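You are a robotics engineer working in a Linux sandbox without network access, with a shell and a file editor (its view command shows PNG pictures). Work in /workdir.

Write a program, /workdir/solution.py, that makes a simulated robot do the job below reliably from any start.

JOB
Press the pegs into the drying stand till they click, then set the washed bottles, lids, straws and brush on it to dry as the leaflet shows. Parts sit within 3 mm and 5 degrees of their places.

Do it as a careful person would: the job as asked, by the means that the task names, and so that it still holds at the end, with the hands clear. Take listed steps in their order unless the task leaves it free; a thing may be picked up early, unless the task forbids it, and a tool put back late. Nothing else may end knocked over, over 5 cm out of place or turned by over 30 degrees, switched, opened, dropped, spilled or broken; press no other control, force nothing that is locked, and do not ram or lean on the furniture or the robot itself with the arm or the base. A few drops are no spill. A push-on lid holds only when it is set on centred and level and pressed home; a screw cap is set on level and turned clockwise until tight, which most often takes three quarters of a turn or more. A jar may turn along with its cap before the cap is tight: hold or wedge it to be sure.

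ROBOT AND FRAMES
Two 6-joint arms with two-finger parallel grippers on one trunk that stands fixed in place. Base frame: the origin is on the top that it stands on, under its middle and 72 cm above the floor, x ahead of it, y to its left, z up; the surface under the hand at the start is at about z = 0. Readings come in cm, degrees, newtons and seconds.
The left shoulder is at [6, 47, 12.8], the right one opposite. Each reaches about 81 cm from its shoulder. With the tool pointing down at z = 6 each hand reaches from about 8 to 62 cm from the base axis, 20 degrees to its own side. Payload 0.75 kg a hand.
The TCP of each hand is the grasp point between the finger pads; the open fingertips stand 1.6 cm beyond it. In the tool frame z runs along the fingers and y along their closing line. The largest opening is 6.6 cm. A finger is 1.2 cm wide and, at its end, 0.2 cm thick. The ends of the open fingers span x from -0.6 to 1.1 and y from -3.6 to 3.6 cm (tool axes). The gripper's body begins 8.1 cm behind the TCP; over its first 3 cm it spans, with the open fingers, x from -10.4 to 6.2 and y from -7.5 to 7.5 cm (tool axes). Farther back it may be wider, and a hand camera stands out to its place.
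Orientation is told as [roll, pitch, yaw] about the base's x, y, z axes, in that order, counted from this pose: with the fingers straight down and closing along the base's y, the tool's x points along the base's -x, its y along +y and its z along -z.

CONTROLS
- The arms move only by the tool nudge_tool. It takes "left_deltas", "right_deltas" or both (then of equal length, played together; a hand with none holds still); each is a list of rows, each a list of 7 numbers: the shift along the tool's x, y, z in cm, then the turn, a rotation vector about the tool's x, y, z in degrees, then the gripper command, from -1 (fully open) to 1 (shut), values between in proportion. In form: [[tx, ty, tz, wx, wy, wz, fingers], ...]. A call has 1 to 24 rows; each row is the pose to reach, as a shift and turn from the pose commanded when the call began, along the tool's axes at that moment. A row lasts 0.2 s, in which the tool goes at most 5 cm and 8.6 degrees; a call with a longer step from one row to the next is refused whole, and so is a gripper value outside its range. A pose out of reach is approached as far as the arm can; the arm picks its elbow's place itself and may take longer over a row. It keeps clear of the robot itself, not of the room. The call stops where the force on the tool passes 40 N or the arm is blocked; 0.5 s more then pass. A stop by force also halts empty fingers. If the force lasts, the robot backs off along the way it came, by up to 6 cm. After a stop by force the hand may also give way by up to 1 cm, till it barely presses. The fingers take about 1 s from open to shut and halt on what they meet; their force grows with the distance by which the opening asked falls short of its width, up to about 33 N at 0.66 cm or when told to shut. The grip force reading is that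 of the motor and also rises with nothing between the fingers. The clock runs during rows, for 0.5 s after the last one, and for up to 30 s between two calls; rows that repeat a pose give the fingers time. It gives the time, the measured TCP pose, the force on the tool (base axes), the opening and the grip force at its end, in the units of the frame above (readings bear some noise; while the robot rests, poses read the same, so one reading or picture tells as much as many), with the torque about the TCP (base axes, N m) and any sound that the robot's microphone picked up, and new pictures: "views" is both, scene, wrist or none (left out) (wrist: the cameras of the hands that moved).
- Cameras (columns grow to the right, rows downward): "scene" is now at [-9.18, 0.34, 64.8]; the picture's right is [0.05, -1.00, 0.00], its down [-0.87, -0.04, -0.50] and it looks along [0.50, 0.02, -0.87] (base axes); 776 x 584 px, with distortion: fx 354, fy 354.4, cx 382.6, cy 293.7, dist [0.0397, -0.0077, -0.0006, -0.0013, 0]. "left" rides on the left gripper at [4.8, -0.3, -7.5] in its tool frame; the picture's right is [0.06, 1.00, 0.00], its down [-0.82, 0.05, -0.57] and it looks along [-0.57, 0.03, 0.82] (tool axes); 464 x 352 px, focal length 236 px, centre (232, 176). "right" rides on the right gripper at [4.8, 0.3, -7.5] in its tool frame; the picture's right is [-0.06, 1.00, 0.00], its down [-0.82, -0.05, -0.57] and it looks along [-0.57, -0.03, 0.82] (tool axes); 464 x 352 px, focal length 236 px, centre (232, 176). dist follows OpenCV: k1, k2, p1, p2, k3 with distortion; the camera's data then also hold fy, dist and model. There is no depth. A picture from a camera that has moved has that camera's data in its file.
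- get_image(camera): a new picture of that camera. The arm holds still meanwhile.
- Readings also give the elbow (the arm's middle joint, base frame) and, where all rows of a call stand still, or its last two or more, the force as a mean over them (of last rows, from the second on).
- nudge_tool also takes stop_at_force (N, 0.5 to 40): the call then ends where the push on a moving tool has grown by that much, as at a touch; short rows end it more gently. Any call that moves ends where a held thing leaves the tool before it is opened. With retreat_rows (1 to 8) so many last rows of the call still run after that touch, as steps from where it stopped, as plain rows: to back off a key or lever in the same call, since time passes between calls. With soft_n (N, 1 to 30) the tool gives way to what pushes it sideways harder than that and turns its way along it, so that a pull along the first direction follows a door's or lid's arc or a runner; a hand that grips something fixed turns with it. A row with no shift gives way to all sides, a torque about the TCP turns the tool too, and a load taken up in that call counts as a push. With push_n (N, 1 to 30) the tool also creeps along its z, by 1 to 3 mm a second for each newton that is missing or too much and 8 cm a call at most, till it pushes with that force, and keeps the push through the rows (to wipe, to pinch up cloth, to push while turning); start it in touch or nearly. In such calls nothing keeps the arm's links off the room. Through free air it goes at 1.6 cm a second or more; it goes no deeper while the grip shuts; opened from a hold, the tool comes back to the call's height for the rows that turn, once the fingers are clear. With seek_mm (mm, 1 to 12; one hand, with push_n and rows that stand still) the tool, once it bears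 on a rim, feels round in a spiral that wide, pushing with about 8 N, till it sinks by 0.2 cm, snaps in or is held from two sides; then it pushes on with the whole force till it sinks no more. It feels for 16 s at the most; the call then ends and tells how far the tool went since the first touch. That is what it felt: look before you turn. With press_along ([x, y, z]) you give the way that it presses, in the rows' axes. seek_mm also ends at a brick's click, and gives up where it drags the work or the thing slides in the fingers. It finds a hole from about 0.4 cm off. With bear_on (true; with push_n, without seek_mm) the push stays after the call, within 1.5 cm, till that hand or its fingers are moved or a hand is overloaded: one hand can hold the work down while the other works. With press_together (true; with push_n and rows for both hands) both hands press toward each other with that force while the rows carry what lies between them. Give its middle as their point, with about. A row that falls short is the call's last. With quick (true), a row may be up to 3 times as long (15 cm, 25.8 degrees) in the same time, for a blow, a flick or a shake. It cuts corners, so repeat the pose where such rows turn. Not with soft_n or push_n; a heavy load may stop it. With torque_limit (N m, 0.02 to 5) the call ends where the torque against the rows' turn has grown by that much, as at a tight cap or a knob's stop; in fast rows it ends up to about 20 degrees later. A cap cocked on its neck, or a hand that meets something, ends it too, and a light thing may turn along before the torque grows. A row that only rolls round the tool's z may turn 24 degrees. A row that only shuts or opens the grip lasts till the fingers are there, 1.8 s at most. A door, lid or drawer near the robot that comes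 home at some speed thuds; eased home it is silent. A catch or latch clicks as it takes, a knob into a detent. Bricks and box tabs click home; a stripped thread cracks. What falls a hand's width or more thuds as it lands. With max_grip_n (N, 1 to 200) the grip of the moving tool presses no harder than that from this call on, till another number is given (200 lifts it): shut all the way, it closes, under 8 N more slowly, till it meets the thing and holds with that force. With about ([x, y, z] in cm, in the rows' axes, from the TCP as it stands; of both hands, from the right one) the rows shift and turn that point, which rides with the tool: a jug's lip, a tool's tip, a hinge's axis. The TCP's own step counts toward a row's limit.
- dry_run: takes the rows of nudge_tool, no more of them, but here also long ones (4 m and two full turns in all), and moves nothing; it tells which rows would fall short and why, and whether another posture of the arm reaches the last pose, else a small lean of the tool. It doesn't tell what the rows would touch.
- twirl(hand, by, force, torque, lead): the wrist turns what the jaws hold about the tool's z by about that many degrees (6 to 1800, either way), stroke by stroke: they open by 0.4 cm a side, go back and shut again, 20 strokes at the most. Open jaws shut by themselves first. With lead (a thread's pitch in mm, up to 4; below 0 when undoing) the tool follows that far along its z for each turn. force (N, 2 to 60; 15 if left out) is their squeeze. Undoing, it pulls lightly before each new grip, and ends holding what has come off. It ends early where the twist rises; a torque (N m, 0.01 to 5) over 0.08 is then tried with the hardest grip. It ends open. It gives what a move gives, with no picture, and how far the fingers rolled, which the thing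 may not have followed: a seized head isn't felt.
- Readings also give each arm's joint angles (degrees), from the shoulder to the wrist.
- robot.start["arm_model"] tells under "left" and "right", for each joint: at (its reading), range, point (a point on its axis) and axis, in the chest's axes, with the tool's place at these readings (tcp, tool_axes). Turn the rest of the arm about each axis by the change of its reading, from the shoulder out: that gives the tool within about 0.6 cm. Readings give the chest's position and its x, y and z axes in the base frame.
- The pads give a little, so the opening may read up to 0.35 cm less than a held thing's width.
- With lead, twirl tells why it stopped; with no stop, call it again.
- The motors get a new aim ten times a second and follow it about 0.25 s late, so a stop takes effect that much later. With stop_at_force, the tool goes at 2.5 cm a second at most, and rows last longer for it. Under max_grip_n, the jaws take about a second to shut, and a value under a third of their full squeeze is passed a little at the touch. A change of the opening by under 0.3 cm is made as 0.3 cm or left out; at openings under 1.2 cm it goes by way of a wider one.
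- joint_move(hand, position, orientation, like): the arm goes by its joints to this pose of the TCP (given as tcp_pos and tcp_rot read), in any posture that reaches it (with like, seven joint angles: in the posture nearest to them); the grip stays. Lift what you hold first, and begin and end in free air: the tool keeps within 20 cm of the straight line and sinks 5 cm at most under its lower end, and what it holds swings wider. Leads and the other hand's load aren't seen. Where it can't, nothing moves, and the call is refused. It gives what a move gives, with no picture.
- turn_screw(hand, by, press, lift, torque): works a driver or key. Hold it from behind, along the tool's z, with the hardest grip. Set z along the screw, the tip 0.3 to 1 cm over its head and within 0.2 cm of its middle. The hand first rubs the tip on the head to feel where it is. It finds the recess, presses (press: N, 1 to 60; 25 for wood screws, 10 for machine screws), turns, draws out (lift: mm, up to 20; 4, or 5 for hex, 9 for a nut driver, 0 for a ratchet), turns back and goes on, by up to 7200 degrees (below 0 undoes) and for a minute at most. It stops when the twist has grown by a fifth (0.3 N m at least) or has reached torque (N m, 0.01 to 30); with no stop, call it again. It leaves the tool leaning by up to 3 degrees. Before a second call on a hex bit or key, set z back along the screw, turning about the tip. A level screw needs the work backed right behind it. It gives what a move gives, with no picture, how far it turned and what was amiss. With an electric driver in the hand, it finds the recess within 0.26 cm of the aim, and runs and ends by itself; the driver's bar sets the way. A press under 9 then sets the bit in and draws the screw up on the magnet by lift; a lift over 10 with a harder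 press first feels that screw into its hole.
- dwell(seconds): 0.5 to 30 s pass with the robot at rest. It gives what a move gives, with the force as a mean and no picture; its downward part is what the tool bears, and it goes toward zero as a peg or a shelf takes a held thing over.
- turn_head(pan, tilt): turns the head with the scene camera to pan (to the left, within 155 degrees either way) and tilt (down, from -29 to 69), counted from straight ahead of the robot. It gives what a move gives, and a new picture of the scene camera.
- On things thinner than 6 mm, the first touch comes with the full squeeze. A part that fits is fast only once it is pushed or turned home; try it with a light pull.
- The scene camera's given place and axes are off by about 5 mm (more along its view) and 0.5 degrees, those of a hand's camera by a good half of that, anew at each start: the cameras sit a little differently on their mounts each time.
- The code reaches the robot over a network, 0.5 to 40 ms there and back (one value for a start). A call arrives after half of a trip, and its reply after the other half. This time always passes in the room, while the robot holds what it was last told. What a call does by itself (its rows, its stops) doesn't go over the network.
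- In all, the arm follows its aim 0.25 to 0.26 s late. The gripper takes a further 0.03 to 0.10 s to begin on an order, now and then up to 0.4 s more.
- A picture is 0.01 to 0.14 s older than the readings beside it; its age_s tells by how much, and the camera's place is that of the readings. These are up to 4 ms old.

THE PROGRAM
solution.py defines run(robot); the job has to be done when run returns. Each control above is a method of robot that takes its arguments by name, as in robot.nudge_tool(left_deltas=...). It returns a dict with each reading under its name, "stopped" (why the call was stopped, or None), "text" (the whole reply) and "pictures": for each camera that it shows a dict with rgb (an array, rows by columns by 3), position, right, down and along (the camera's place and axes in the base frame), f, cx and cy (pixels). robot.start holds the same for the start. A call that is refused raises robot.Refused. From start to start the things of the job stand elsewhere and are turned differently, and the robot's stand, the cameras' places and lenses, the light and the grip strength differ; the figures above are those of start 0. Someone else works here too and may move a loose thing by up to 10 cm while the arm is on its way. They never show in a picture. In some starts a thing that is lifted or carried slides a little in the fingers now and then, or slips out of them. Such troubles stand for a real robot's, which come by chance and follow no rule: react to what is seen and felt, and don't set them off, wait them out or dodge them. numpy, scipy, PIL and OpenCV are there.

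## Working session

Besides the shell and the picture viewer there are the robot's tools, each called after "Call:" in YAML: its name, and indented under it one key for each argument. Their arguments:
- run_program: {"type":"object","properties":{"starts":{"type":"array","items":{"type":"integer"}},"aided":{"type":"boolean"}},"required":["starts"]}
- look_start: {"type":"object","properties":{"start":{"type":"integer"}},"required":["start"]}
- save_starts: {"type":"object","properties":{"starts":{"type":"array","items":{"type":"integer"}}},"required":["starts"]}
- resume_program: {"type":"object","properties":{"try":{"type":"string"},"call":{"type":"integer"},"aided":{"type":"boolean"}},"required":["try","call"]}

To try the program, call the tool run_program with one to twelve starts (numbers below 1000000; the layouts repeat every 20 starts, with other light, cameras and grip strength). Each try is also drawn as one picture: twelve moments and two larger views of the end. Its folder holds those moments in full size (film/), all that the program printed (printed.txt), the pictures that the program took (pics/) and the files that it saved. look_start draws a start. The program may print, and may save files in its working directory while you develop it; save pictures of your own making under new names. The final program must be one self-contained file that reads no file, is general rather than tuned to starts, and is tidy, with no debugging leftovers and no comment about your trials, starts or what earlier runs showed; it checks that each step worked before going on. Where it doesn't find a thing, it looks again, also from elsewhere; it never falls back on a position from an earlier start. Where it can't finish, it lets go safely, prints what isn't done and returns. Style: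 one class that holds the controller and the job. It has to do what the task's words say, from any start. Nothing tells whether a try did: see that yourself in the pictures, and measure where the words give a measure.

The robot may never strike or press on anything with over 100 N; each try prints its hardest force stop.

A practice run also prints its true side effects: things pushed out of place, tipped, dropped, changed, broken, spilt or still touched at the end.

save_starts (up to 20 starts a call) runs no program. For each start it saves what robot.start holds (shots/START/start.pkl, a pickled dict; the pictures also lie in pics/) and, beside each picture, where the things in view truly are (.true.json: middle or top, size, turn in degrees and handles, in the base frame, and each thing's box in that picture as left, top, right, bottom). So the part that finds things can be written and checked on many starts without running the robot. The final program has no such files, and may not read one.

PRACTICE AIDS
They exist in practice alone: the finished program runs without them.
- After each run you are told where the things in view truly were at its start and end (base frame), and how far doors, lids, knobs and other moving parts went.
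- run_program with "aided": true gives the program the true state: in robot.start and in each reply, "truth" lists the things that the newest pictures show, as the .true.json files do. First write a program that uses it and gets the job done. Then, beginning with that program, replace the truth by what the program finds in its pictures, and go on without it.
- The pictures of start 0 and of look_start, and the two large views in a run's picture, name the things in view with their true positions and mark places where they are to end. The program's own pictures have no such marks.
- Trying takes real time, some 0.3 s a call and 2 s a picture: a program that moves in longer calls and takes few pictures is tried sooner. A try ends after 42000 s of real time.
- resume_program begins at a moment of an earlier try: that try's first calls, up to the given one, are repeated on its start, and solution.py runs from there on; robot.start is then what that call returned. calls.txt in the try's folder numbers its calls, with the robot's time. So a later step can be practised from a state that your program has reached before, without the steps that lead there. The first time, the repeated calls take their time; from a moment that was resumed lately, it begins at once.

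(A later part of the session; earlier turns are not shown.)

```bash
cd /workdir; ls; wc -l p1_base.py p2_vision.py p3_job.py p4_act.py; df -h . | tail -1
```

```text
__pycache__
brushtest.py
build.sh
cal0.pkl
cal1.pkl
calib.py
calib2.py
dbg.py
dev.py
dev_solution.py
devrun.py
dropper.py
ed.py
geo.py
job.py
job_022.py
job_024.py
kin.py
mont.py
p1_base.py
p2_vision.py
p3_job.py
p4_act.py
pics
rep.sh
rep2.sh
rows.pkl
runs
score.py
series.py
shapes.py
shots
show.py
show2.py
solution.py
start0
t1.py
t10.py
t11.py
t12.py
t13.py
t14.py
t15.py
t16.py
t17.py
t18.py
t19.py
t2.py
t20.py
t21.py
t22.py
t3.py
t4.py
t5.py
t6.py
t7.py
t8.py
t9.py
v
view.py
vis.py
zoom.py
  248 p1_base.py
  403 p2_vision.py
  398 p3_job.py
  727 p4_act.py
 1776 total
/dev/vda        252G   25G   57G  31% /
```

```bash
cd /workdir; sed -n 1,420p p4_act.py
```

```text
    # ------------------------------------------------------------ moving

    def joints(self, hand, tools):
        """The joint readings at which the tool truly has these poses."""
        arm = self.arms[hand]
        return inverse(hand, invert(arm.parent.pose) @ tools) - arm.offset

    def tool_at(self, hand, q):
        arm = self.arms[hand]
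        return arm.parent.pose @ forward(hand, q + arm.offset).tool

    def play(self, hand, aims, rest=1, **options):
        """Sends joint aims as rows, and raises if the arm is stopped or its load is gone."""
        arm = self.arms[hand]
        aims = np.vstack([subdivide(hand, np.vstack([arm.aim, aims]), 4.6, 8)] + [aims[-1:]] * rest)
        for batch in np.array_split(aims, (len(aims) + 23) // 24):
            moves = invert(forward(hand, arm.aim).tool) @ forward(hand, batch).tool
            rows = [[*map(float, np.r_[move[:3, 3], rotation_vector(move[:3, :3])]), arm.grip] for move in moves]
            reply = self.robot.nudge_tool(**{hand + '_deltas': rows}, **options)
            self.read(reply)
            arm.aim = batch[-1]
            if reply['stopped']:
                self.set_aim(hand, arm.angles)
                self.set_aim(self.other(hand), self.arms[self.other(hand)].aim)
            if arm.load is not None and arm.opening < arm.held_width - .45:
                self.read(self.robot.dwell(seconds=1.5))
                part, arm.held_width = arm.load, arm.opening
                if arm.opening < .3:
                    part.parent, part.pose, part.found, arm.load, arm.close = None, self.where(part), False, None, False
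                raise RuntimeError(f'the {part.kind.name} has slipped in the {hand} hand')
            if reply['stopped']:
                raise RuntimeError(reply['stopped'])

    def set_aim(self, hand, aim):
        """Rows count from the robot's own aim, which drifts and is changed by stops: this makes it a known one."""
        arm = self.arms[hand]
        arm.aim, arm.bias = aim, np.zeros(6)
        tool = forward(hand, aim).tool
        R = tool[:3, :3] @ TOOL_DOWN
        angles = np.degrees([np.arctan2(R[2, 1], R[2, 2]), -np.arcsin(R[2, 0].clip(-1, 1)), np.arctan2(R[1, 0], R[0, 0])])
        try:
            self.read(self.robot.joint_move(hand=hand, position=(tool[:3, 3] + SHOULDERS[hand]).tolist(),
                                            orientation=angles.tolist(), like=np.insert(aim, 2, 0).tolist()))
        except self.robot.Refused:
            pass  # the robot's aim is then close by, and the bias takes up the rest

    def follow(self, hand, path, step, free=True):
        """Follows a joint path, aiming each joint beyond its goal by its dead zone, and slows down at the end.
        In free air, what is left over is learnt for the next move."""
        arm = self.arms[hand]
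        goals = subdivide(hand, np.vstack([arm.angles, path]), step, min(2.5 * step, 7))
        before = goals[-2] if len(goals) > 1 else arm.angles
        goals = np.vstack([goals[:-1], before + np.array([[.65], [1]]) * (goals[-1] - before)])
        aims, reached = [], arm.angles
        for goal, middle, half in zip(goals, *dead_zone(hand, goals)):
            moving = abs(goal - reached) > .03
            arm.way, reached = np.where(moving, np.sign(goal - reached), arm.way), np.where(moving, goal, reached)
            aims.append(goal - middle + arm.way * half - arm.bias)
        self.play(hand, np.array(aims), rest=2)
        if free:
            if self.miss(hand, goals[-1]) > 1.3:
                self.set_aim(hand, arm.angles - dead_zone(hand, arm.angles)[0])
                raise RuntimeError(f'the {hand} arm does not get where it is sent')
            arm.bias = (arm.bias + .3 * (arm.angles - goals[-1])).clip(-1, 1)

    def miss(self, hand, goal):
        """How far the tool, or a point a hand's width from it, is from where these joint angles put it."""
        error = invert(forward(hand, goal).tool) @ forward(hand, self.arms[hand].angles).tool
        return length(error[:3, 3]) + 6 * np.radians(length(rotation_vector(error[:3, :3])))

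    def glide(self, hand, tool, step=1.2, free=True):
        """Moves the tool straight to a pose."""
        start = self.where(self.arms[hand])
        twist = np.radians(rotation_vector(start[:3, :3].T @ tool[:3, :3]))
        shares = np.linspace(0, 1, int(length(tool[:3, 3] - start[:3, 3]) / step + 8 * length(twist)) + 2)[1:]
        path = self.joints(hand, np.array([pose(start[:3, :3] @ cv2.Rodrigues(twist * share)[0],
                                                start[:3, 3] + share * (tool[:3, 3] - start[:3, 3])) for share in shares]))
        hops = abs(np.diff(np.vstack([self.arms[hand].angles, path]), axis=0))
        if not (in_range(path) and hops.max() < 40):
            raise RuntimeError(f'the {hand} arm cannot go straight to its pose')
        self.follow(hand, path, 1.2 * step, free)

    def set_fingers(self, hand, opening, squeeze=200):
        arm = self.arms[hand]
        arm.grip = float(np.clip(1 - 2 * opening / FULL_OPENING, -1, 1))
        self.play(hand, arm.aim[None], rest=3 if opening == 0 else 1, max_grip_n=squeeze)

    def force(self, hand):
        return np.array(self.reading[hand + '_wrist_force'])

    def press(self, hand, point, force):
        """Brings the push of the tool toward this force, straight down on a point: each joint's aim is changed
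        by the torque that it lacks. Friction blurs the sideways readings, so they count less."""
        arm = self.arms[hand]
        chain, felt = forward(hand, arm.angles + arm.offset), self.force(hand)
        felt = np.r_[felt, np.cross(chain.tool[:3, 3], felt) + 100 * np.array(self.reading[hand + '_ft_torque'])]
        upward = np.r_[Z, np.cross(carry(invert(arm.parent.pose), point[None])[0], Z)]
        lacking = ((felt[2] - force) * upward + .4 * (felt - felt[2] * upward)) @ joint_twists(chain) / 100
        self.play(hand, np.linspace(arm.aim, arm.aim + np.degrees(lacking / STIFFNESS), 4)[1:], rest=1)

    def relax(self, hand):
        """Aims the joints where they stand, so that the tool presses no more."""
        arm = self.arms[hand]
        self.play(hand, np.linspace(arm.aim, arm.angles - dead_zone(hand, arm.angles)[0] - arm.bias, 4)[1:])

    # ------------------------------------------------------------ planning

    def obstacles(self, hand, without=None, other_arm=True):
        """All that this hand must keep clear of, as cylinders."""
        cylinders = [cylinder(*piece) for piece in ROBOT_FRAME]
        for body in [self.stand] + self.parts:
            if body.ever_found and body is not without and body is not self.arms[hand].load:
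                cylinders += hull_at(body.kind, self.where(body))
        if other_arm:
            cylinders += self.as_obstacles(self.other(hand), self.arms[self.other(hand)].angles[None])
        return np.array(cylinders)

    def as_obstacles(self, hand, postures):
        coarse = ~IS_FINGER | (np.arange(len(IS_FINGER)) % 3 == 0)
        return [[*middle, *Z, 0, 0, radius + 1.5] for balls in self.balls(hand, postures, FULL_OPENING / 2)
                for middle, radius in zip(balls[coarse], BALL_RADII[coarse])]

    @staticmethod
    def other(hand):
        return 'left' if hand == 'right' else 'right'

    def clearance(self, hand, postures, opening, obstacles, floor=RIM_HEIGHT, load=None):
        """The least gap round the arm and its load for each posture; the fingers may go down to the floor."""
        radii = np.where(IS_FINGER, BALL_RADII, BALL_RADII + .4)[:-4]  # the last balls are at the arm's own base
        floors = np.where(IS_FINGER, floor, max(floor, RIM_HEIGHT))[:-4]
        balls = self.balls(hand, postures, opening)[:, :-4]
        if load is not None:
            extra = surface_balls(load.kind)
            balls = np.concatenate([balls, carry(self.tool_at(hand, postures) @ load.pose, extra[:, :3])], 1)
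            radii, floors = np.r_[radii, extra[:, 3]], np.r_[floors, np.full(len(extra), floor)]
        gaps = np.concatenate([cylinder_gaps(some, obstacles) for some in np.array_split(balls, len(balls) // 40 + 1)])
        leaflet = np.maximum((LEAFLET_CORNER - balls[..., :2]).max(-1), balls[..., 2] - LEAFLET_TOP)
        walls = (([26, 0] - np.array([-18, -68])) - abs(balls[..., :2] - [26, 0])).min(-1)
        return (np.minimum.reduce([gaps, leaflet, walls, balls[..., 2] - floors]) - radii).min(1)

    def travel(self, hand, goal, floor=RIM_HEIGHT):
        """Takes the arm to a posture: straight, over the things between or, failing that, round them."""
        arm = self.arms[hand]
        if not in_range(goal):
            raise RuntimeError(f'the {hand} arm cannot reach its pose')
        ends, obstacles = np.array([arm.angles, goal]), self.obstacles(hand)
        tools, balls = self.tool_at(hand, ends), self.balls(hand, ends, 0)
        gaps = self.clearance(hand, ends, arm.opening, obstacles, floor, arm.load)
        if gaps[1] < -1:
            raise RuntimeError(f'something is where the {hand} arm is to go')

        def advance(route):
            """The postures along a route as far as it is clear, and whether all of it is; its ends may be tight."""
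            path = subdivide(hand, route, 1.6, 5)
            away = length(self.balls(hand, path, 0)[:, None] - balls).max(-1)
            wanted = (gaps - .25 + .2 * away).min(1).clip(None, 1.6)
            clear = np.minimum.accumulate(self.clearance(hand, path, arm.opening, obstacles, floor, arm.load) > wanted)
            return path[clear], clear[-1]

        least = floor + 1 - tools[0, 2, 3]
        routes = [ends] * int(least < 0)
        for rise in (rise for rise in (2, 4, 7, 10, 14, 19, 25) if rise > least):
            for lifts in (np.full(2, rise), (tools[:, 2, 3].min() + rise - tools[:, 2, 3]).clip(0)):
                above = self.joints(hand, pose(t=lifts[:, None] * Z) @ tools)
                above = np.where(np.isfinite(posture_cost(above))[:, None], above, ends - np.outer(lifts, np.eye(6)[1]))
                routes.append(np.array([ends[0], *above, ends[1]]))
        routes.sort(key=lambda route: length(np.diff(route, axis=0) * JOINT_WEIGHTS).sum())
        route = next((route for route in routes if advance(route)[1]), None)
        if route is None:
            route = find_route(ends, advance, self.random)
        if route is None:
            raise RuntimeError(f'the {hand} arm finds no clear way')
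        self.follow(hand, route[1:], 2.5)

    def park(self, hand, floor=RIM_HEIGHT):
        """Takes a hand to the side of the table, from where its camera overlooks it."""
        side = SIDE[hand]
        goal = self.joints(hand, pose(pointing(90 * side, -20) @ TOOL_DOWN, [28, -49 * side, 28]))
        if self.miss(hand, goal) > 2:
            self.travel(hand, goal, floor)

    def view_from(self, hand, target, distance, liking, obstacles, floor=RIM_HEIGHT):
        """The best posture for a hand's camera to see a point, given a cost for each azimuth and elevation."""
        azimuth, elevation = (grid.ravel() for grid in np.meshgrid(np.arange(0, 360, 12), np.arange(20, 90, 10)))
        R = pointing(azimuth, elevation - 73) @ TOOL_DOWN
        eyes = target - distance * R @ turn(1, -17)[:, 2]
        postures = self.joints(hand, pose(R, eyes - R @ self.cameras[hand].pose[:3, 3]))
        cost = posture_cost(postures) + liking(azimuth, elevation, eyes) + length(postures - self.arms[hand].angles) / 300
        cost[np.isnan(cost)] = np.inf
        good = np.flatnonzero(np.isfinite(cost))
        if len(good):
            gaps = self.clearance(hand, postures[good], FULL_OPENING, obstacles, floor)
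            cost[good] += np.where(gaps > 1.5, 4 * np.exp(1.5 - gaps), np.inf)
        return postures[cost.argmin()] if np.isfinite(cost.min()) else None

    def look_at(self, hand, target, distance, azimuth, elevation, floor=RIM_HEIGHT):
        """Aims a hand's camera at a point from about this direction; tells whether it could."""
        def liking(azimuths, elevations, _):
            return 8 * (1 - np.cos(np.radians(azimuths - azimuth))) + ((elevations - elevation) / 15) ** 2
        posture = self.view_from(hand, target, distance, liking, self.obstacles(hand), floor)
        if posture is not None:
            self.travel(hand, posture, floor)
        return posture is not None

    def stations(self, hand, tools, rise):
        """Postures for each grip: at it, backed off half and all the way, and lifted half and all the way."""
        return self.joints(hand, np.stack([tools, *(tools @ pose(t=-Z * BACK_OFF * share) for share in (.45, 1)),
                                           *(pose(t=Z * rise * share) @ tools for share in (.5, 1))]))

    def grip_costs(self, hand, kind, T, grips, opening, rise, obstacles, hull=()):
        """For a part at T: the cost of the best spin of each grip about the part's axis, and the tool's pose.
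        The part's own hull counts as an obstacle only until it is lifted."""
        axis = T[:3, 2]
        tilt = angle_between(axis, Z)
        level = pose(pointing(np.degrees(np.arctan2(axis[1], axis[0])), tilt), T[:3, 3])
        tools = level @ SPINS @ grips[:, None]
        postures = self.stations(hand, tools, rise)
        cost = posture_cost(postures).max(0) + 30 * tools[..., 2, 1] ** 2
        for tool in self.tried:
            cost += 3 * np.exp(-length(((tools - tool)[..., :3, :] * [2, 2, 2, 1]).reshape(*cost.shape, 12)))
        cost[(tools[..., 2, 2] > -.2) | (abs(tools[..., 2, 1]) > .55) | ~(abs(postures - postures[0]).max((0, 3)) < 70)] = np.inf
        floor = np.clip(T[2, 3] - resting_height(kind, tilt), 0, .8) - .1
        for station, things in zip(postures, 3 * [np.vstack([obstacles, *hull])] + 2 * [obstacles]):
            good = np.isfinite(cost)
            if good.any():
                gaps = self.clearance(hand, station[good], min(opening, FULL_OPENING), things, floor)
                cost[good] += np.where(gaps > 0, 2 * np.exp(-gaps / .35), np.inf)
        return cost.min(1), tools[np.arange(len(grips)), cost.argmin(1)]

    def lift_for(self, part):
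        """How far a part must go straight up to be free of its place and of all that is low."""
        T, middle = self.where(part), self.middle(part)
        lowest = T[2, 3] - resting_height(part.kind, angle_between(T[:3, 2], Z))
        mouths = [self.goal_pose(place)[:3, 3] + Z * place.entry for place in self.places if place.kind is part.kind]
        tops = [mouth[2] + 1.5 for mouth in mouths if abs(T[2, 2]) > .8 and length((mouth - middle)[:2]) < 2.5]
        return max([max(lowest, 4) if self.held(part) else lowest + 3] + tops) - lowest

    def plan(self, part, place):
        """A hand and a grip that take a part to its place or, failing that, to a spot on the table for a new grip."""
        kind, usual = part.kind, grip_set(part.kind, part.kind.grips, part.kind.leans, part.kind.spare)
        hands = sorted(self.arms, key=lambda hand: length(SHOULDERS[hand] - self.middle(part)))
        things = {hand: self.obstacles(hand, part, other_arm=False) for hand in hands}
        ends = [part.pose] + [part.pose @ END_FOR_END] * (kind is STRAW)

        def taking(hand, grips, end):
            return self.grip_costs(hand, kind, self.where(part.parent) @ end, grips.poses, grips.opening,
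                                   self.lift_for(part), things[hand], hull_at(kind, self.where(part)))

        def laying(hand, grips, goal):
            return self.grip_costs(hand, kind, self.goal_pose(goal), grips.poses, grips.opening, goal.entry + HOVER,
                                   things[hand])

        def best(hand, grips, end, picks, puts, goal, onward):
            cost = picks[0] + puts[0] + grips.cost + onward
            i = cost.argmin()
            return Record(hand=hand, cost=cost[i], end=end, pick=picks[1][i], put=puts[1][i], goal=goal,
                          height=grips.heights[i], width=grips.width, opening=grips.opening)

        def settled():
            return np.isfinite(min(plan.cost for plan in plans)) and part.misses < 3

        placing, plans = {}, []
        for hand in hands:
            placing[hand] = laying(hand, usual, place)
            plans += [best(hand, usual, end, taking(hand, usual, end), placing[hand], place, 0) for end in ends]
            if settled() and min(plan.cost for plan in plans) < 12:
                break
        goals = [] if settled() else self.table_goals(part, kind.lies)
        for goal in goals:
            goal.lying = {hand: laying(hand, usual, goal) for hand in hands}
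            goal.cost += min((goal.lying[hand][0] + placing[hand][0] + usual.cost).min() for hand in hands)
        goals = [goal for goal in goals if np.isfinite(goal.cost)]
        for grips in [usual] + [grip_set(kind, [height], ACROSS, .8) for height in kind.holds]:
            for hand in [] if settled() else hands:
                picks = taking(hand, grips, ends[-1])
                for goal in goals * int(np.isfinite(picks[0]).any()):
                    puts = goal.lying[hand] if grips is usual else laying(hand, grips, goal)
                    plans.append(best(hand, grips, ends[-1], picks, puts, goal, goal.cost))
        plan = min(plans, key=lambda plan: plan.cost)
        if not np.isfinite(plan.cost):
            raise RuntimeError(f'there is no way to grip the {kind.name}')
        if plan.end is not part.pose:
            self.assume(part, part.parent, plan.end, [.3, .3, .2, 1, 1, 1])
        return plan

    def table_goals(self, part, tilts):
        """Ways to lay a part down on a few spots of bare table: near the part, and far from the table's edges."""
        kind, room = part.kind, max(part.kind.hull[:, 1].max() / 2, 4) + 2
        inside = np.minimum(TABLE_GRID[:, :2] - TABLE_LOW, TABLE_HIGH - TABLE_GRID[:, :2]).min(1)
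        costs, spots = length(TABLE_GRID - self.middle(part)) / 15 + (18 - inside).clip(0) / 3, []
        for i in sorted(np.flatnonzero(self.bare)[::3], key=lambda i: costs[i]):
            around = length(TABLE_GRID - TABLE_GRID[i]) < room
            if (around.sum() > 3 * room ** 2 and self.bare[around].mean() > .97 and len(spots) < 6
                    and (length(TABLE_GRID[spots] - TABLE_GRID[i]) > 7).all()):
                spots.append(i)
        return [Record(pose=pose(R, TABLE_GRID[i] - R @ kind.anchor * [1, 1, 0] + Z * resting_height(kind, tilt)),
                       cost=costs[i], entry=0, slack=.4, snaps=False, guides=False, kind=None)
                for i in spots for tilt in tilts for R in pointing(np.arange(0, 360, 30 if tilt % 180 else 360), tilt)]

    def before_pale(self, eyes, point, things):
        """For each eye: whether it sees a point before a tray or the stand's floor, where white hardly shows."""
        ways = (point - eyes) * (point[2] - STAND_FLOOR) / (eyes[:, 2:] - point[2])
        covered = cylinder_gaps(point + np.linspace(.1, 1, 12)[:, None] * ways[:, None], things).min(1) < -.2
        return ~covered & ~self.bare[length((point + ways)[:, None] - TABLE_GRID).argmin(1)]

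    def station_helper(self, plan, part):
        """Puts the idle hand where its camera sees the place from the side, clear of the working arm."""
        hand, helper = plan.hand, self.other(plan.hand)
        if plan.goal.kind is None:
            return self.park(helper)
        working = np.vstack([self.stations(hand, plan.pick, self.lift_for(part))[::2],
                             self.stations(hand, plan.put, plan.goal.entry + HOVER)[::2]])
        target = (self.where(self.stand) @ plan.goal.pose)[:3, 3] + Z * (min(plan.goal.entry, 6) + 2)
        own = np.degrees(np.arctan2(plan.put[1, 2], plan.put[0, 2]))
        things = self.obstacles(helper, part, other_arm=False)
        arm = np.array(self.as_obstacles(hand, working[3:4])) - np.eye(9)[8] * 1.5

        def liking(azimuth, elevation, eyes):
            lines = eyes[:, None] + np.linspace(.05, .88, 18)[:, None] * (target - eyes)[:, None]
            hidden = cylinder_gaps(lines, np.vstack([things, arm])).min(1) < .5
            cost = 1.5 / (np.sin(np.radians(azimuth - own)) ** 2 + .1) + ((elevation - 35) / 25) ** 2 + 5 * hidden
            cost += sum(4 * np.exp(-length(eyes - eye) / 8) for eye in self.poor_views)
            if part.kind.colour == WHITE:
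                cost += sum(self.before_pale(eyes, target + Z * rise, things) for rise in (-1, 1, 3))
            return cost
        obstacles = np.vstack([things, self.as_obstacles(hand, working)])
        for distance in (23, 30):
            posture = self.view_from(helper, target, distance, liking, obstacles)
            if posture is not None:
                if self.clearance(helper, posture[None], FULL_OPENING, self.obstacles(helper))[0] < 1.5:
                    self.park(hand)
                self.set_fingers(helper, FULL_OPENING)
                return self.travel(helper, posture)
        self.park(helper)

    # ------------------------------------------------------------ the job

    def calibrate(self):
        """Finds the stand, and the errors of each arm and its camera from looks at the fingers and at the stand."""
        views = {name: develop(picture, self.cameras[name]) for name, picture in self.robot.start['pictures'].items()}
        for hand, arm in self.arms.items():
            self.fit([views[hand]], [arm], [arm])
        for hand, arm in self.arms.items():
            self.set_aim(hand, arm.angles - dead_zone(hand, arm.angles)[0])
        self.detect([views['scene']], [STAND])
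        for hand in self.arms:
            self.park(hand, TALLEST)
        self.detect(self.look('scene'), [STAND])
        if not self.stand.found:
            self.search(self.stand)
        for hand in self.arms:
            for azimuth, elevation in ((65, 60), (5, 50), (115, 50), (35, 80)):
                if self.look_at(hand, self.where(self.stand)[:3, 3], 36, SIDE[hand] * azimuth, elevation, TALLEST):
                    self.observe(self.look(hand, 'scene'), [self.stand])
            self.park(hand, TALLEST)
        self.survey()

    def search(self, body):
        """Looks for a missing thing from nearer by and from other sides, with the hands' cameras."""
        last = self.middle(body) * [1, 1, 0]
        targets = [last] * 2 * body.ever_found + sorted(LOOKOUTS, key=lambda target: length(target - last))
        for target in targets:
            if body.found:
                return
            hand, aside = 'left' if target[1] > 0 else 'right', self.random.uniform(-70, 70)
            if self.arms[hand].load is None:
                self.park(self.other(hand), TALLEST)
                if self.look_at(hand, target, 30, SIDE[hand] * 65 + aside, 65, TALLEST):
                    self.set_fingers(hand, FULL_OPENING)
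                    views = self.look(hand, 'scene')
                    self.observe(views)
                    self.detect(views, [body.kind])
        if not body.found:
            raise RuntimeError(f'the {body.kind.name} is nowhere to be seen')

    def grip(self, part, plan):
        """Closes the fingers on a part, aiming by sight on the way in."""
        hand, arm = plan.hand, self.arms[plan.hand]
        grip = invert(self.where(part)) @ plan.pick
        self.tried.append(plan.pick)
        self.set_fingers(hand, plan.opening)
        self.travel(hand, self.joints(hand, plan.pick @ pose(t=-Z * BACK_OFF)))
        self.set_aim(hand, arm.aim)
        arm.close = True
        for back in (2.2, 0):
            self.confirm(self.look(hand, 'scene'), part)
            tool = self.where(part) @ grip
            if length(tool[:3, 3] - plan.pick[:3, 3]) > 1.2 or angle_between(tool[:3, 2], plan.pick[:3, 2]) > 8:
                raise RuntimeError(f'the {part.kind.name} lies otherwise than planned')
            self.glide(hand, tool @ pose(t=-Z * back), step=.8)
        if self.force(hand) @ tool[:3, 2] < -13:
            raise RuntimeError(f'the fingers meet something beside the {part.kind.name}')
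        if self.miss(hand, self.joints(hand, tool)) > .25:
            self.glide(hand, tool)
        self.set_fingers(hand, 0, part.kind.squeeze)
        if not -.5 < arm.opening - plan.width < .3:
            part.found = False
            raise RuntimeError(f'the grip on the {part.kind.name} is {arm.opening} cm wide')
        # the pads centre the part and square it up
        T = invert(self.where(arm)) @ self.where(part)
        axis = T[:3, 2] * [1, 0, 1] / length(T[[0, 2], 2])
        origin = (T[:3, 3] + T[:3, 2] * plan.height) * [1, 0, 1] - axis * plan.height
        self.assume(part, arm, pose(np.c_[np.cross(Y, axis), Y, axis], origin), [.15, .05, .15, .8, 2, .8])
        arm.load, arm.held_width, part.misses = part, arm.opening, 0

    def pick(self, part, plan):
        hand, rise = plan.hand, self.lift_for(part)
        self.grip(part, plan)
        self.glide(hand, pose(t=Z * rise) @ self.where(self.arms[hand]))
        with suppress(RuntimeError):  # the opening has shown that it is held; some grips hide it from these cameras
            self.confirm(self.look(hand, 'scene'), part)

    def goal_pose(self, goal):
        return goal.pose if goal.kind is None else self.where(self.stand) @ goal.pose

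    def offset_from(self, part, goal):
        """How far a part's origin is from its goal, and the angle between their axes."""
        T, target = self.where(part), self.goal_pose(goal)
        if part.kind is STRAW and T[:3, 2] @ target[:3, 2] < 0:
```

```bash
cd /workdir; sed -n 420,730p p4_act.py
```

```text
        if part.kind is STRAW and T[:3, 2] @ target[:3, 2] < 0:
            T = T @ END_FOR_END
        return T[:3, 3] - target[:3, 3], angle_between(T[:3, 2], target[:3, 2])

    def inspect(self, hand, part, goal):
        """Measures a part against its goal with both hands' cameras; gives its offset and tilt."""
        if goal.kind is None:
            self.confirm(self.look(hand, 'scene'), part)
        else:
            self.confirm(self.look(hand, self.other(hand), 'scene'), part, self.stand)
        return self.offset_from(part, goal)

    def lower_to(self, hand, goal, rise, step=.6, free=True):
        """Moves the held part straight to this height over its goal, with its axis along the goal's."""
        arm, target = self.arms[hand], self.goal_pose(goal)
        heading = invert(target) @ self.where(arm) @ arm.load.pose
        spin = np.degrees(np.arctan2(heading[1, 0] - heading[0, 1], heading[0, 0] + heading[1, 1]))
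        self.glide(hand, pose(t=Z * rise) @ target @ pose(turn(2, spin)) @ invert(arm.load.pose), step, free)
        return self.offset_from(arm.load, goal)[0]

    def put(self, hand, goal):
        """Brings the held part over its goal, lines it up by sight, lowers it and lets go."""
        arm = self.arms[hand]
        part = arm.load
        cost, tools = self.grip_costs(hand, part.kind, self.goal_pose(goal), invert(part.pose)[None],
                                      arm.opening + part.kind.spare, goal.entry + HOVER, self.obstacles(hand))
        if not np.isfinite(cost[0]):
            raise RuntimeError(f'the {part.kind.name} cannot be set down as it is held')
        self.tried.append(tools[0])
        self.travel(hand, self.joints(hand, pose(t=Z * (goal.entry + HOVER)) @ tools[0]))
        self.clicked = False
        for _ in range(3):
            self.line_up(hand, goal)
            if self.enter(hand, goal) or self.clicked:
                break
            self.lower_to(hand, goal, goal.entry + 1.2, free=False)
        else:
            raise RuntimeError(f'the {part.kind.name} does not go in')
        if goal.snaps:
            part.fast = self.snap(hand, self.where(part)[:3, 3], 1.6)
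            self.straighten(hand, goal)
        self.set_free(hand, goal)

    def line_up(self, hand, goal):
        """Brings the held part just over its entry. Corrections ride on moves downward, which are the most exact."""
        for _ in range(4):
            offset, tilt = self.inspect(hand, self.arms[hand].load, goal)
            if length(offset[:2]) < .3 and tilt < 2 and .7 < offset[2] - goal.entry < 1.7:
                break
            if length(offset[:2]) > 1 or tilt > 6 or offset[2] < goal.entry + 1.5:
                self.lower_to(hand, goal, goal.entry + HOVER)
            self.lower_to(hand, goal, goal.entry + 1.2)
        for tries in range(5):
            for rise in (1.6, 1.1) if tries else ():
                self.lower_to(hand, goal, goal.entry + rise)
            if length(self.lower_to(hand, goal, goal.entry + .45, step=.4)[:2]) < goal.slack + .015 * tries:
                return

    def enter(self, hand, goal):
        """Lowers a lined-up part into or over its place; tells whether it went as far as it goes without force."""
        if goal.entry:
            self.lower_to(hand, goal, goal.entry - .8, step=.3, free=False)
            offset, _ = self.inspect(hand, self.arms[hand].load, goal)
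            if offset[2] > goal.entry - (.05 if goal.snaps else .35) or length(offset[:2]) > .4:
                return False
        if goal.snaps:
            return True
        for rise in np.r_[np.arange(goal.entry - 3, 1, -2.5), .6]:
            if self.lower_to(hand, goal, rise, free=False)[2] > rise + .4:
                return False
        for tries in range(4):
            if tries:
                self.lower_to(hand, goal, 1, free=False)
                self.lower_to(hand, goal, .5, free=False)
            offset = self.lower_to(hand, goal, -.2 if goal.guides else .05 if goal.entry else -.1, step=.25, free=False)
            if goal.guides or length(offset[:2]) < goal.slack:
                break
        return offset[2] < .45

    def snap(self, hand, point, travel):
        """Presses down at a point, harder and harder, and tells whether a peg clicked before the tool slid off."""
        arm = self.arms[hand]
        start, point = point, carry(invert(self.where(arm)), point[None])
        for force in (10, 16, 21, 26, 30, 32, 33, 33):
            now = carry(self.where(arm), point)[0]
            if self.clicked or length((now - start)[:2]) > .8 or start[2] - now[2] > travel:
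                break
            self.press(hand, now, force)
        return self.clicked

    def straighten(self, hand, goal):
        """A peg has play in its socket and stays as it is left: sets the held one upright."""
        part = self.arms[hand].load
        self.relax(hand)
        for _ in range(4):
            offset, tilt = self.inspect(hand, part, goal)
            if tilt < 1 or length(offset[:2]) > .5:
                return
            self.lower_to(hand, goal, offset[2] - .5, step=.25, free=False)

    def set_free(self, hand, goal):
        """Lets go of a part that rests on its goal, and measures how it sits."""
        part = self.arms[hand].load
        if goal.snaps or length(self.force(hand)) > 7:
            self.relax(hand)
        self.let_go(hand, None if goal.kind is None else self.stand)
        self.inspect(hand, part, goal)

    def let_go(self, hand, parent):
        """Opens the fingers and draws them back; what they held now belongs to this parent."""
        arm = self.arms[hand]
        part, arm.load = arm.load, None
        if part is not None:
            self.assume(part, parent, invert(self.where(parent)) @ self.where(part), [.15, .15, .2, 1.5, 1.5, 1])
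        self.set_fingers(hand, min(arm.opening + (part.kind.spare if part else 1), FULL_OPENING))
        self.glide(hand, self.where(arm) @ pose(t=-Z * BACK_OFF))
        arm.close = False

    def push_home(self, part, place):
        """Presses on the top of a peg that stands in its socket, with the tips of the shut fingers."""
        leans = (15, 25, 35, 5, 45)
        pushes = np.array([pose(turn(1, -lean) @ TOOL_DOWN, Z * part.kind.top) @ pose(t=-FINGERTIP) for lean in leans])
        plans = []
        for hand in self.arms:
            cost, tools = self.grip_costs(hand, part.kind, self.goal_pose(place) @ pose(t=Z * .6), pushes, 1, HOVER,
                                          self.obstacles(hand, part, other_arm=False))
            plans += [Record(hand=hand, cost=cost[i] + .3 * i, pick=tool, put=tool, goal=place) for i, tool in enumerate(tools)]
        plan = min(plans, key=lambda plan: plan.cost)
        if not np.isfinite(plan.cost):
            raise RuntimeError(f'there is no way to press the {part.kind.name}')
        hand, arm = plan.hand, self.arms[plan.hand]
        self.station_helper(plan, part)
        self.travel(hand, self.joints(hand, pose(t=Z * HOVER) @ plan.pick))
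        self.set_fingers(hand, 0, 10)
        self.inspect(hand, part, place)
        top, self.clicked, arm.close = carry(self.where(part), Z[None] * part.kind.top)[0], False, True
        for rise in (1.2, .45, -.4):
            self.glide(hand, pose(plan.pick[:3, :3], top + Z * rise) @ pose(t=-FINGERTIP), step=.4, free=rise > 0)
        part.fast = self.snap(hand, carry(self.where(arm), FINGERTIP[None])[0], 1.6)
        self.relax(hand)
        self.glide(hand, pose(t=Z * 4) @ self.where(arm))
        arm.close = False
        self.set_fingers(hand, FULL_OPENING)
        self.assume(part, self.stand, place.pose if part.fast else part.pose, [.15, .15, .3, 2, 2, 2])
        self.inspect(hand, part, place)

    def sits(self, part, place, leeway=0.):
        offset, tilt = self.offset_from(part, place)
        if place.guides:  # a tube leaves only the lean free; after many goes more of it has to do
            mouth = offset + self.where(part)[:3, 2] * np.sign(self.where(part)[2, 2]) * place.entry
            sway = np.radians(tilt) * part.kind.hull.max() - .15 * max(place.goes - 5, 0)
            return length(mouth[:2]) < .5 and abs(offset[2]) < .5 and sway < .43 + 1.5 * leeway
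        if place.snaps and not (part.fast and tilt < 2.2 + 10 * leeway):
            return False
        return length(offset[:2]) < .2 + leeway and abs(offset[2]) < .25 + leeway and tilt < 3.5 + 10 * leeway

    def in_socket(self, part, place):
        offset, tilt = self.offset_from(part, place)
        return place.snaps and length(offset[:2]) < .4 and offset[2] < place.entry - .1 and tilt < 9

    def carry_to(self, plan):
        """Puts the held part on its goal; after a mishap it is drawn out, measured from elsewhere and tried again."""
        arm = self.arms[plan.hand]
        for tries_left in (2, 1, 0):
            try:
                return self.put(plan.hand, plan.goal)
            except RuntimeError as trouble:
                if arm.load is None or arm.load.fast or not tries_left:
                    raise
                print(f'Again: {trouble}')
            self.poor_views.append(self.where(self.cameras[self.other(plan.hand)])[:3, 3])
            self.draw_out(plan.hand)
            self.survey()
            if not self.stand.found:
                self.search(self.stand)
            self.station_helper(plan, arm.load)
            self.loosen(arm.load, [.2, .03, .2, .5, 3, .5])

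    def draw_out(self, hand):
        arm = self.arms[hand]
        self.relax(hand)
        rise = self.lift_for(arm.load)
        if rise > .7:
            self.glide(hand, pose(t=Z * rise) @ self.where(arm))

    def lay_aside(self, hand):
        """Lowers the held part till it or the fingers touch the bare table, level if the grip allows, and lets go."""
        arm = self.arms[hand]
        part, things = arm.load, self.obstacles(hand)
        for tilts in (part.kind.lies, (60, 120), (0, 30, 150, 180)):
            ways = [(*self.grip_costs(hand, part.kind, pose(t=Z * 2) @ goal.pose, invert(part.pose)[None],
                                      arm.opening + part.kind.spare, 2, things), goal)
                    for goal in self.table_goals(part, tilts)]
            ways = [(cost[0] + goal.cost, tools[0], goal) for cost, tools, goal in ways if np.isfinite(cost[0])]
            if ways:
                break
        else:
            raise RuntimeError(f'there is no room to lay the {part.kind.name} down')
        _, tool, goal = min(ways, key=lambda way: way[0])
        self.travel(hand, self.joints(hand, pose(t=Z * 2) @ tool))
        with suppress(RuntimeError):
            self.inspect(hand, part, goal)
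        for rise in np.arange(3, -.5, -.4):
            if self.lower_to(hand, goal, rise, free=False)[2] > rise + .45 or self.force(hand)[2] > 9:
                break
        self.relax(hand)
        self.let_go(hand, None)

    def free_hand(self, hand):
        """After a step that failed: gets the hand empty and clear of things."""
        arm = self.arms[hand]
        if arm.load is not None and not arm.load.fast:
            self.draw_out(hand)
            self.lay_aside(hand)
        elif arm.close:
            self.relax(hand)
            self.let_go(hand, self.stand)

    def attempt(self, step, *arguments):
        """Runs a step, and tells whether it worked; if not, the hands are got free."""
        try:
            step(*arguments)
            return True
        except (RuntimeError, self.robot.Refused) as trouble:
            print(f'Setback: {trouble}')
        for hand in 3 * list(self.arms):
            with suppress(RuntimeError, self.robot.Refused):
                self.free_hand(hand)
        return False

    def turn_of(self, part, place):
        """Orders the parts for a place: one that is at it already, else the nearest, but stubborn ones last."""
        distance = length(self.offset_from(part, place)[0])
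        return distance + 100 * (part.misses // 4) * (distance > 3)

    def fill(self, place):
        """One go at a place: takes a fitting part there or to the table for another grip, or sets a peg right."""
        place.goes += 1
        for hand in self.arms:
            self.free_hand(hand)
        self.survey()
        if not self.stand.found:
            self.search(self.stand)
        free = [part for part in self.parts if part.kind is place.kind and not self.placed(part)]
        if not any(part.found for part in free):
            self.search(free[0])
        part = min((part for part in free if part.found), key=lambda part: self.turn_of(part, place))
        part.misses += 1
        if part.glimpsed or part.misses % 3 == 0:
            part.found = False
            self.search(part)
        if self.in_socket(part, place) and not part.fast:
            self.push_home(part, place)
        elif not self.sits(part, place):
            plan = self.plan(part, place)
            self.station_helper(plan, part)
            if self.in_socket(part, place):
                self.grip(part, plan)
                self.straighten(plan.hand, place)
                self.set_free(plan.hand, place)
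            else:
                self.pick(part, plan)
                self.carry_to(plan)
        if self.sits(part, place):
            place.part, self.poor_views = part, []

    def check(self, places):
        """Measures what has been put on these places once more, from both sides, and leaves the hands clear."""
        for hand in self.arms:
            self.park(hand)
        self.survey()
        filled, seen = [place for place in places if place.part is not None], []
        for place in filled:
            self.loosen(place.part, [.1, .1, .1, 1, 1, 1])
        for hand in self.arms:
            for azimuth in (35, 100):
                if self.look_at(hand, self.where(self.stand)[:3, 3] + Z * 6, 30, SIDE[hand] * azimuth, 45):
                    seen += self.observe(self.look(hand, 'scene'))[0]
            self.park(hand)
        for place in filled:
            place.part.found = place.part.number in seen
            if not (place.part.found and self.sits(place.part, place, .06)):
                place.part = None

    def complete(self, places):
        """Fills these places in their order, and tells whether all of them passed the check afterwards."""
        for _ in range(3):
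            for place in places:
                for _ in range(ATTEMPTS):
                    if place.part is None and (place.support is None or place.support.part is not None):
                        self.attempt(self.fill, place)
            if self.attempt(self.check, places) and all(place.part is not None for place in places):
                return True
        return False

    def run(self):
        if any(self.attempt(self.calibrate) for _ in range(3)):
            pegs_done = self.complete([place for place in self.places if place.snaps])
            if self.complete([place for place in self.places if not place.snaps]) and pegs_done:
                return
        for hand in self.arms:
            self.attempt(self.park, hand)
        left = [place.kind.name for place in self.places if place.part is None]
        print('Not done:', ', '.join(left) or 'the last check')


def run(robot):
    DryingStandJob(robot).run()
```

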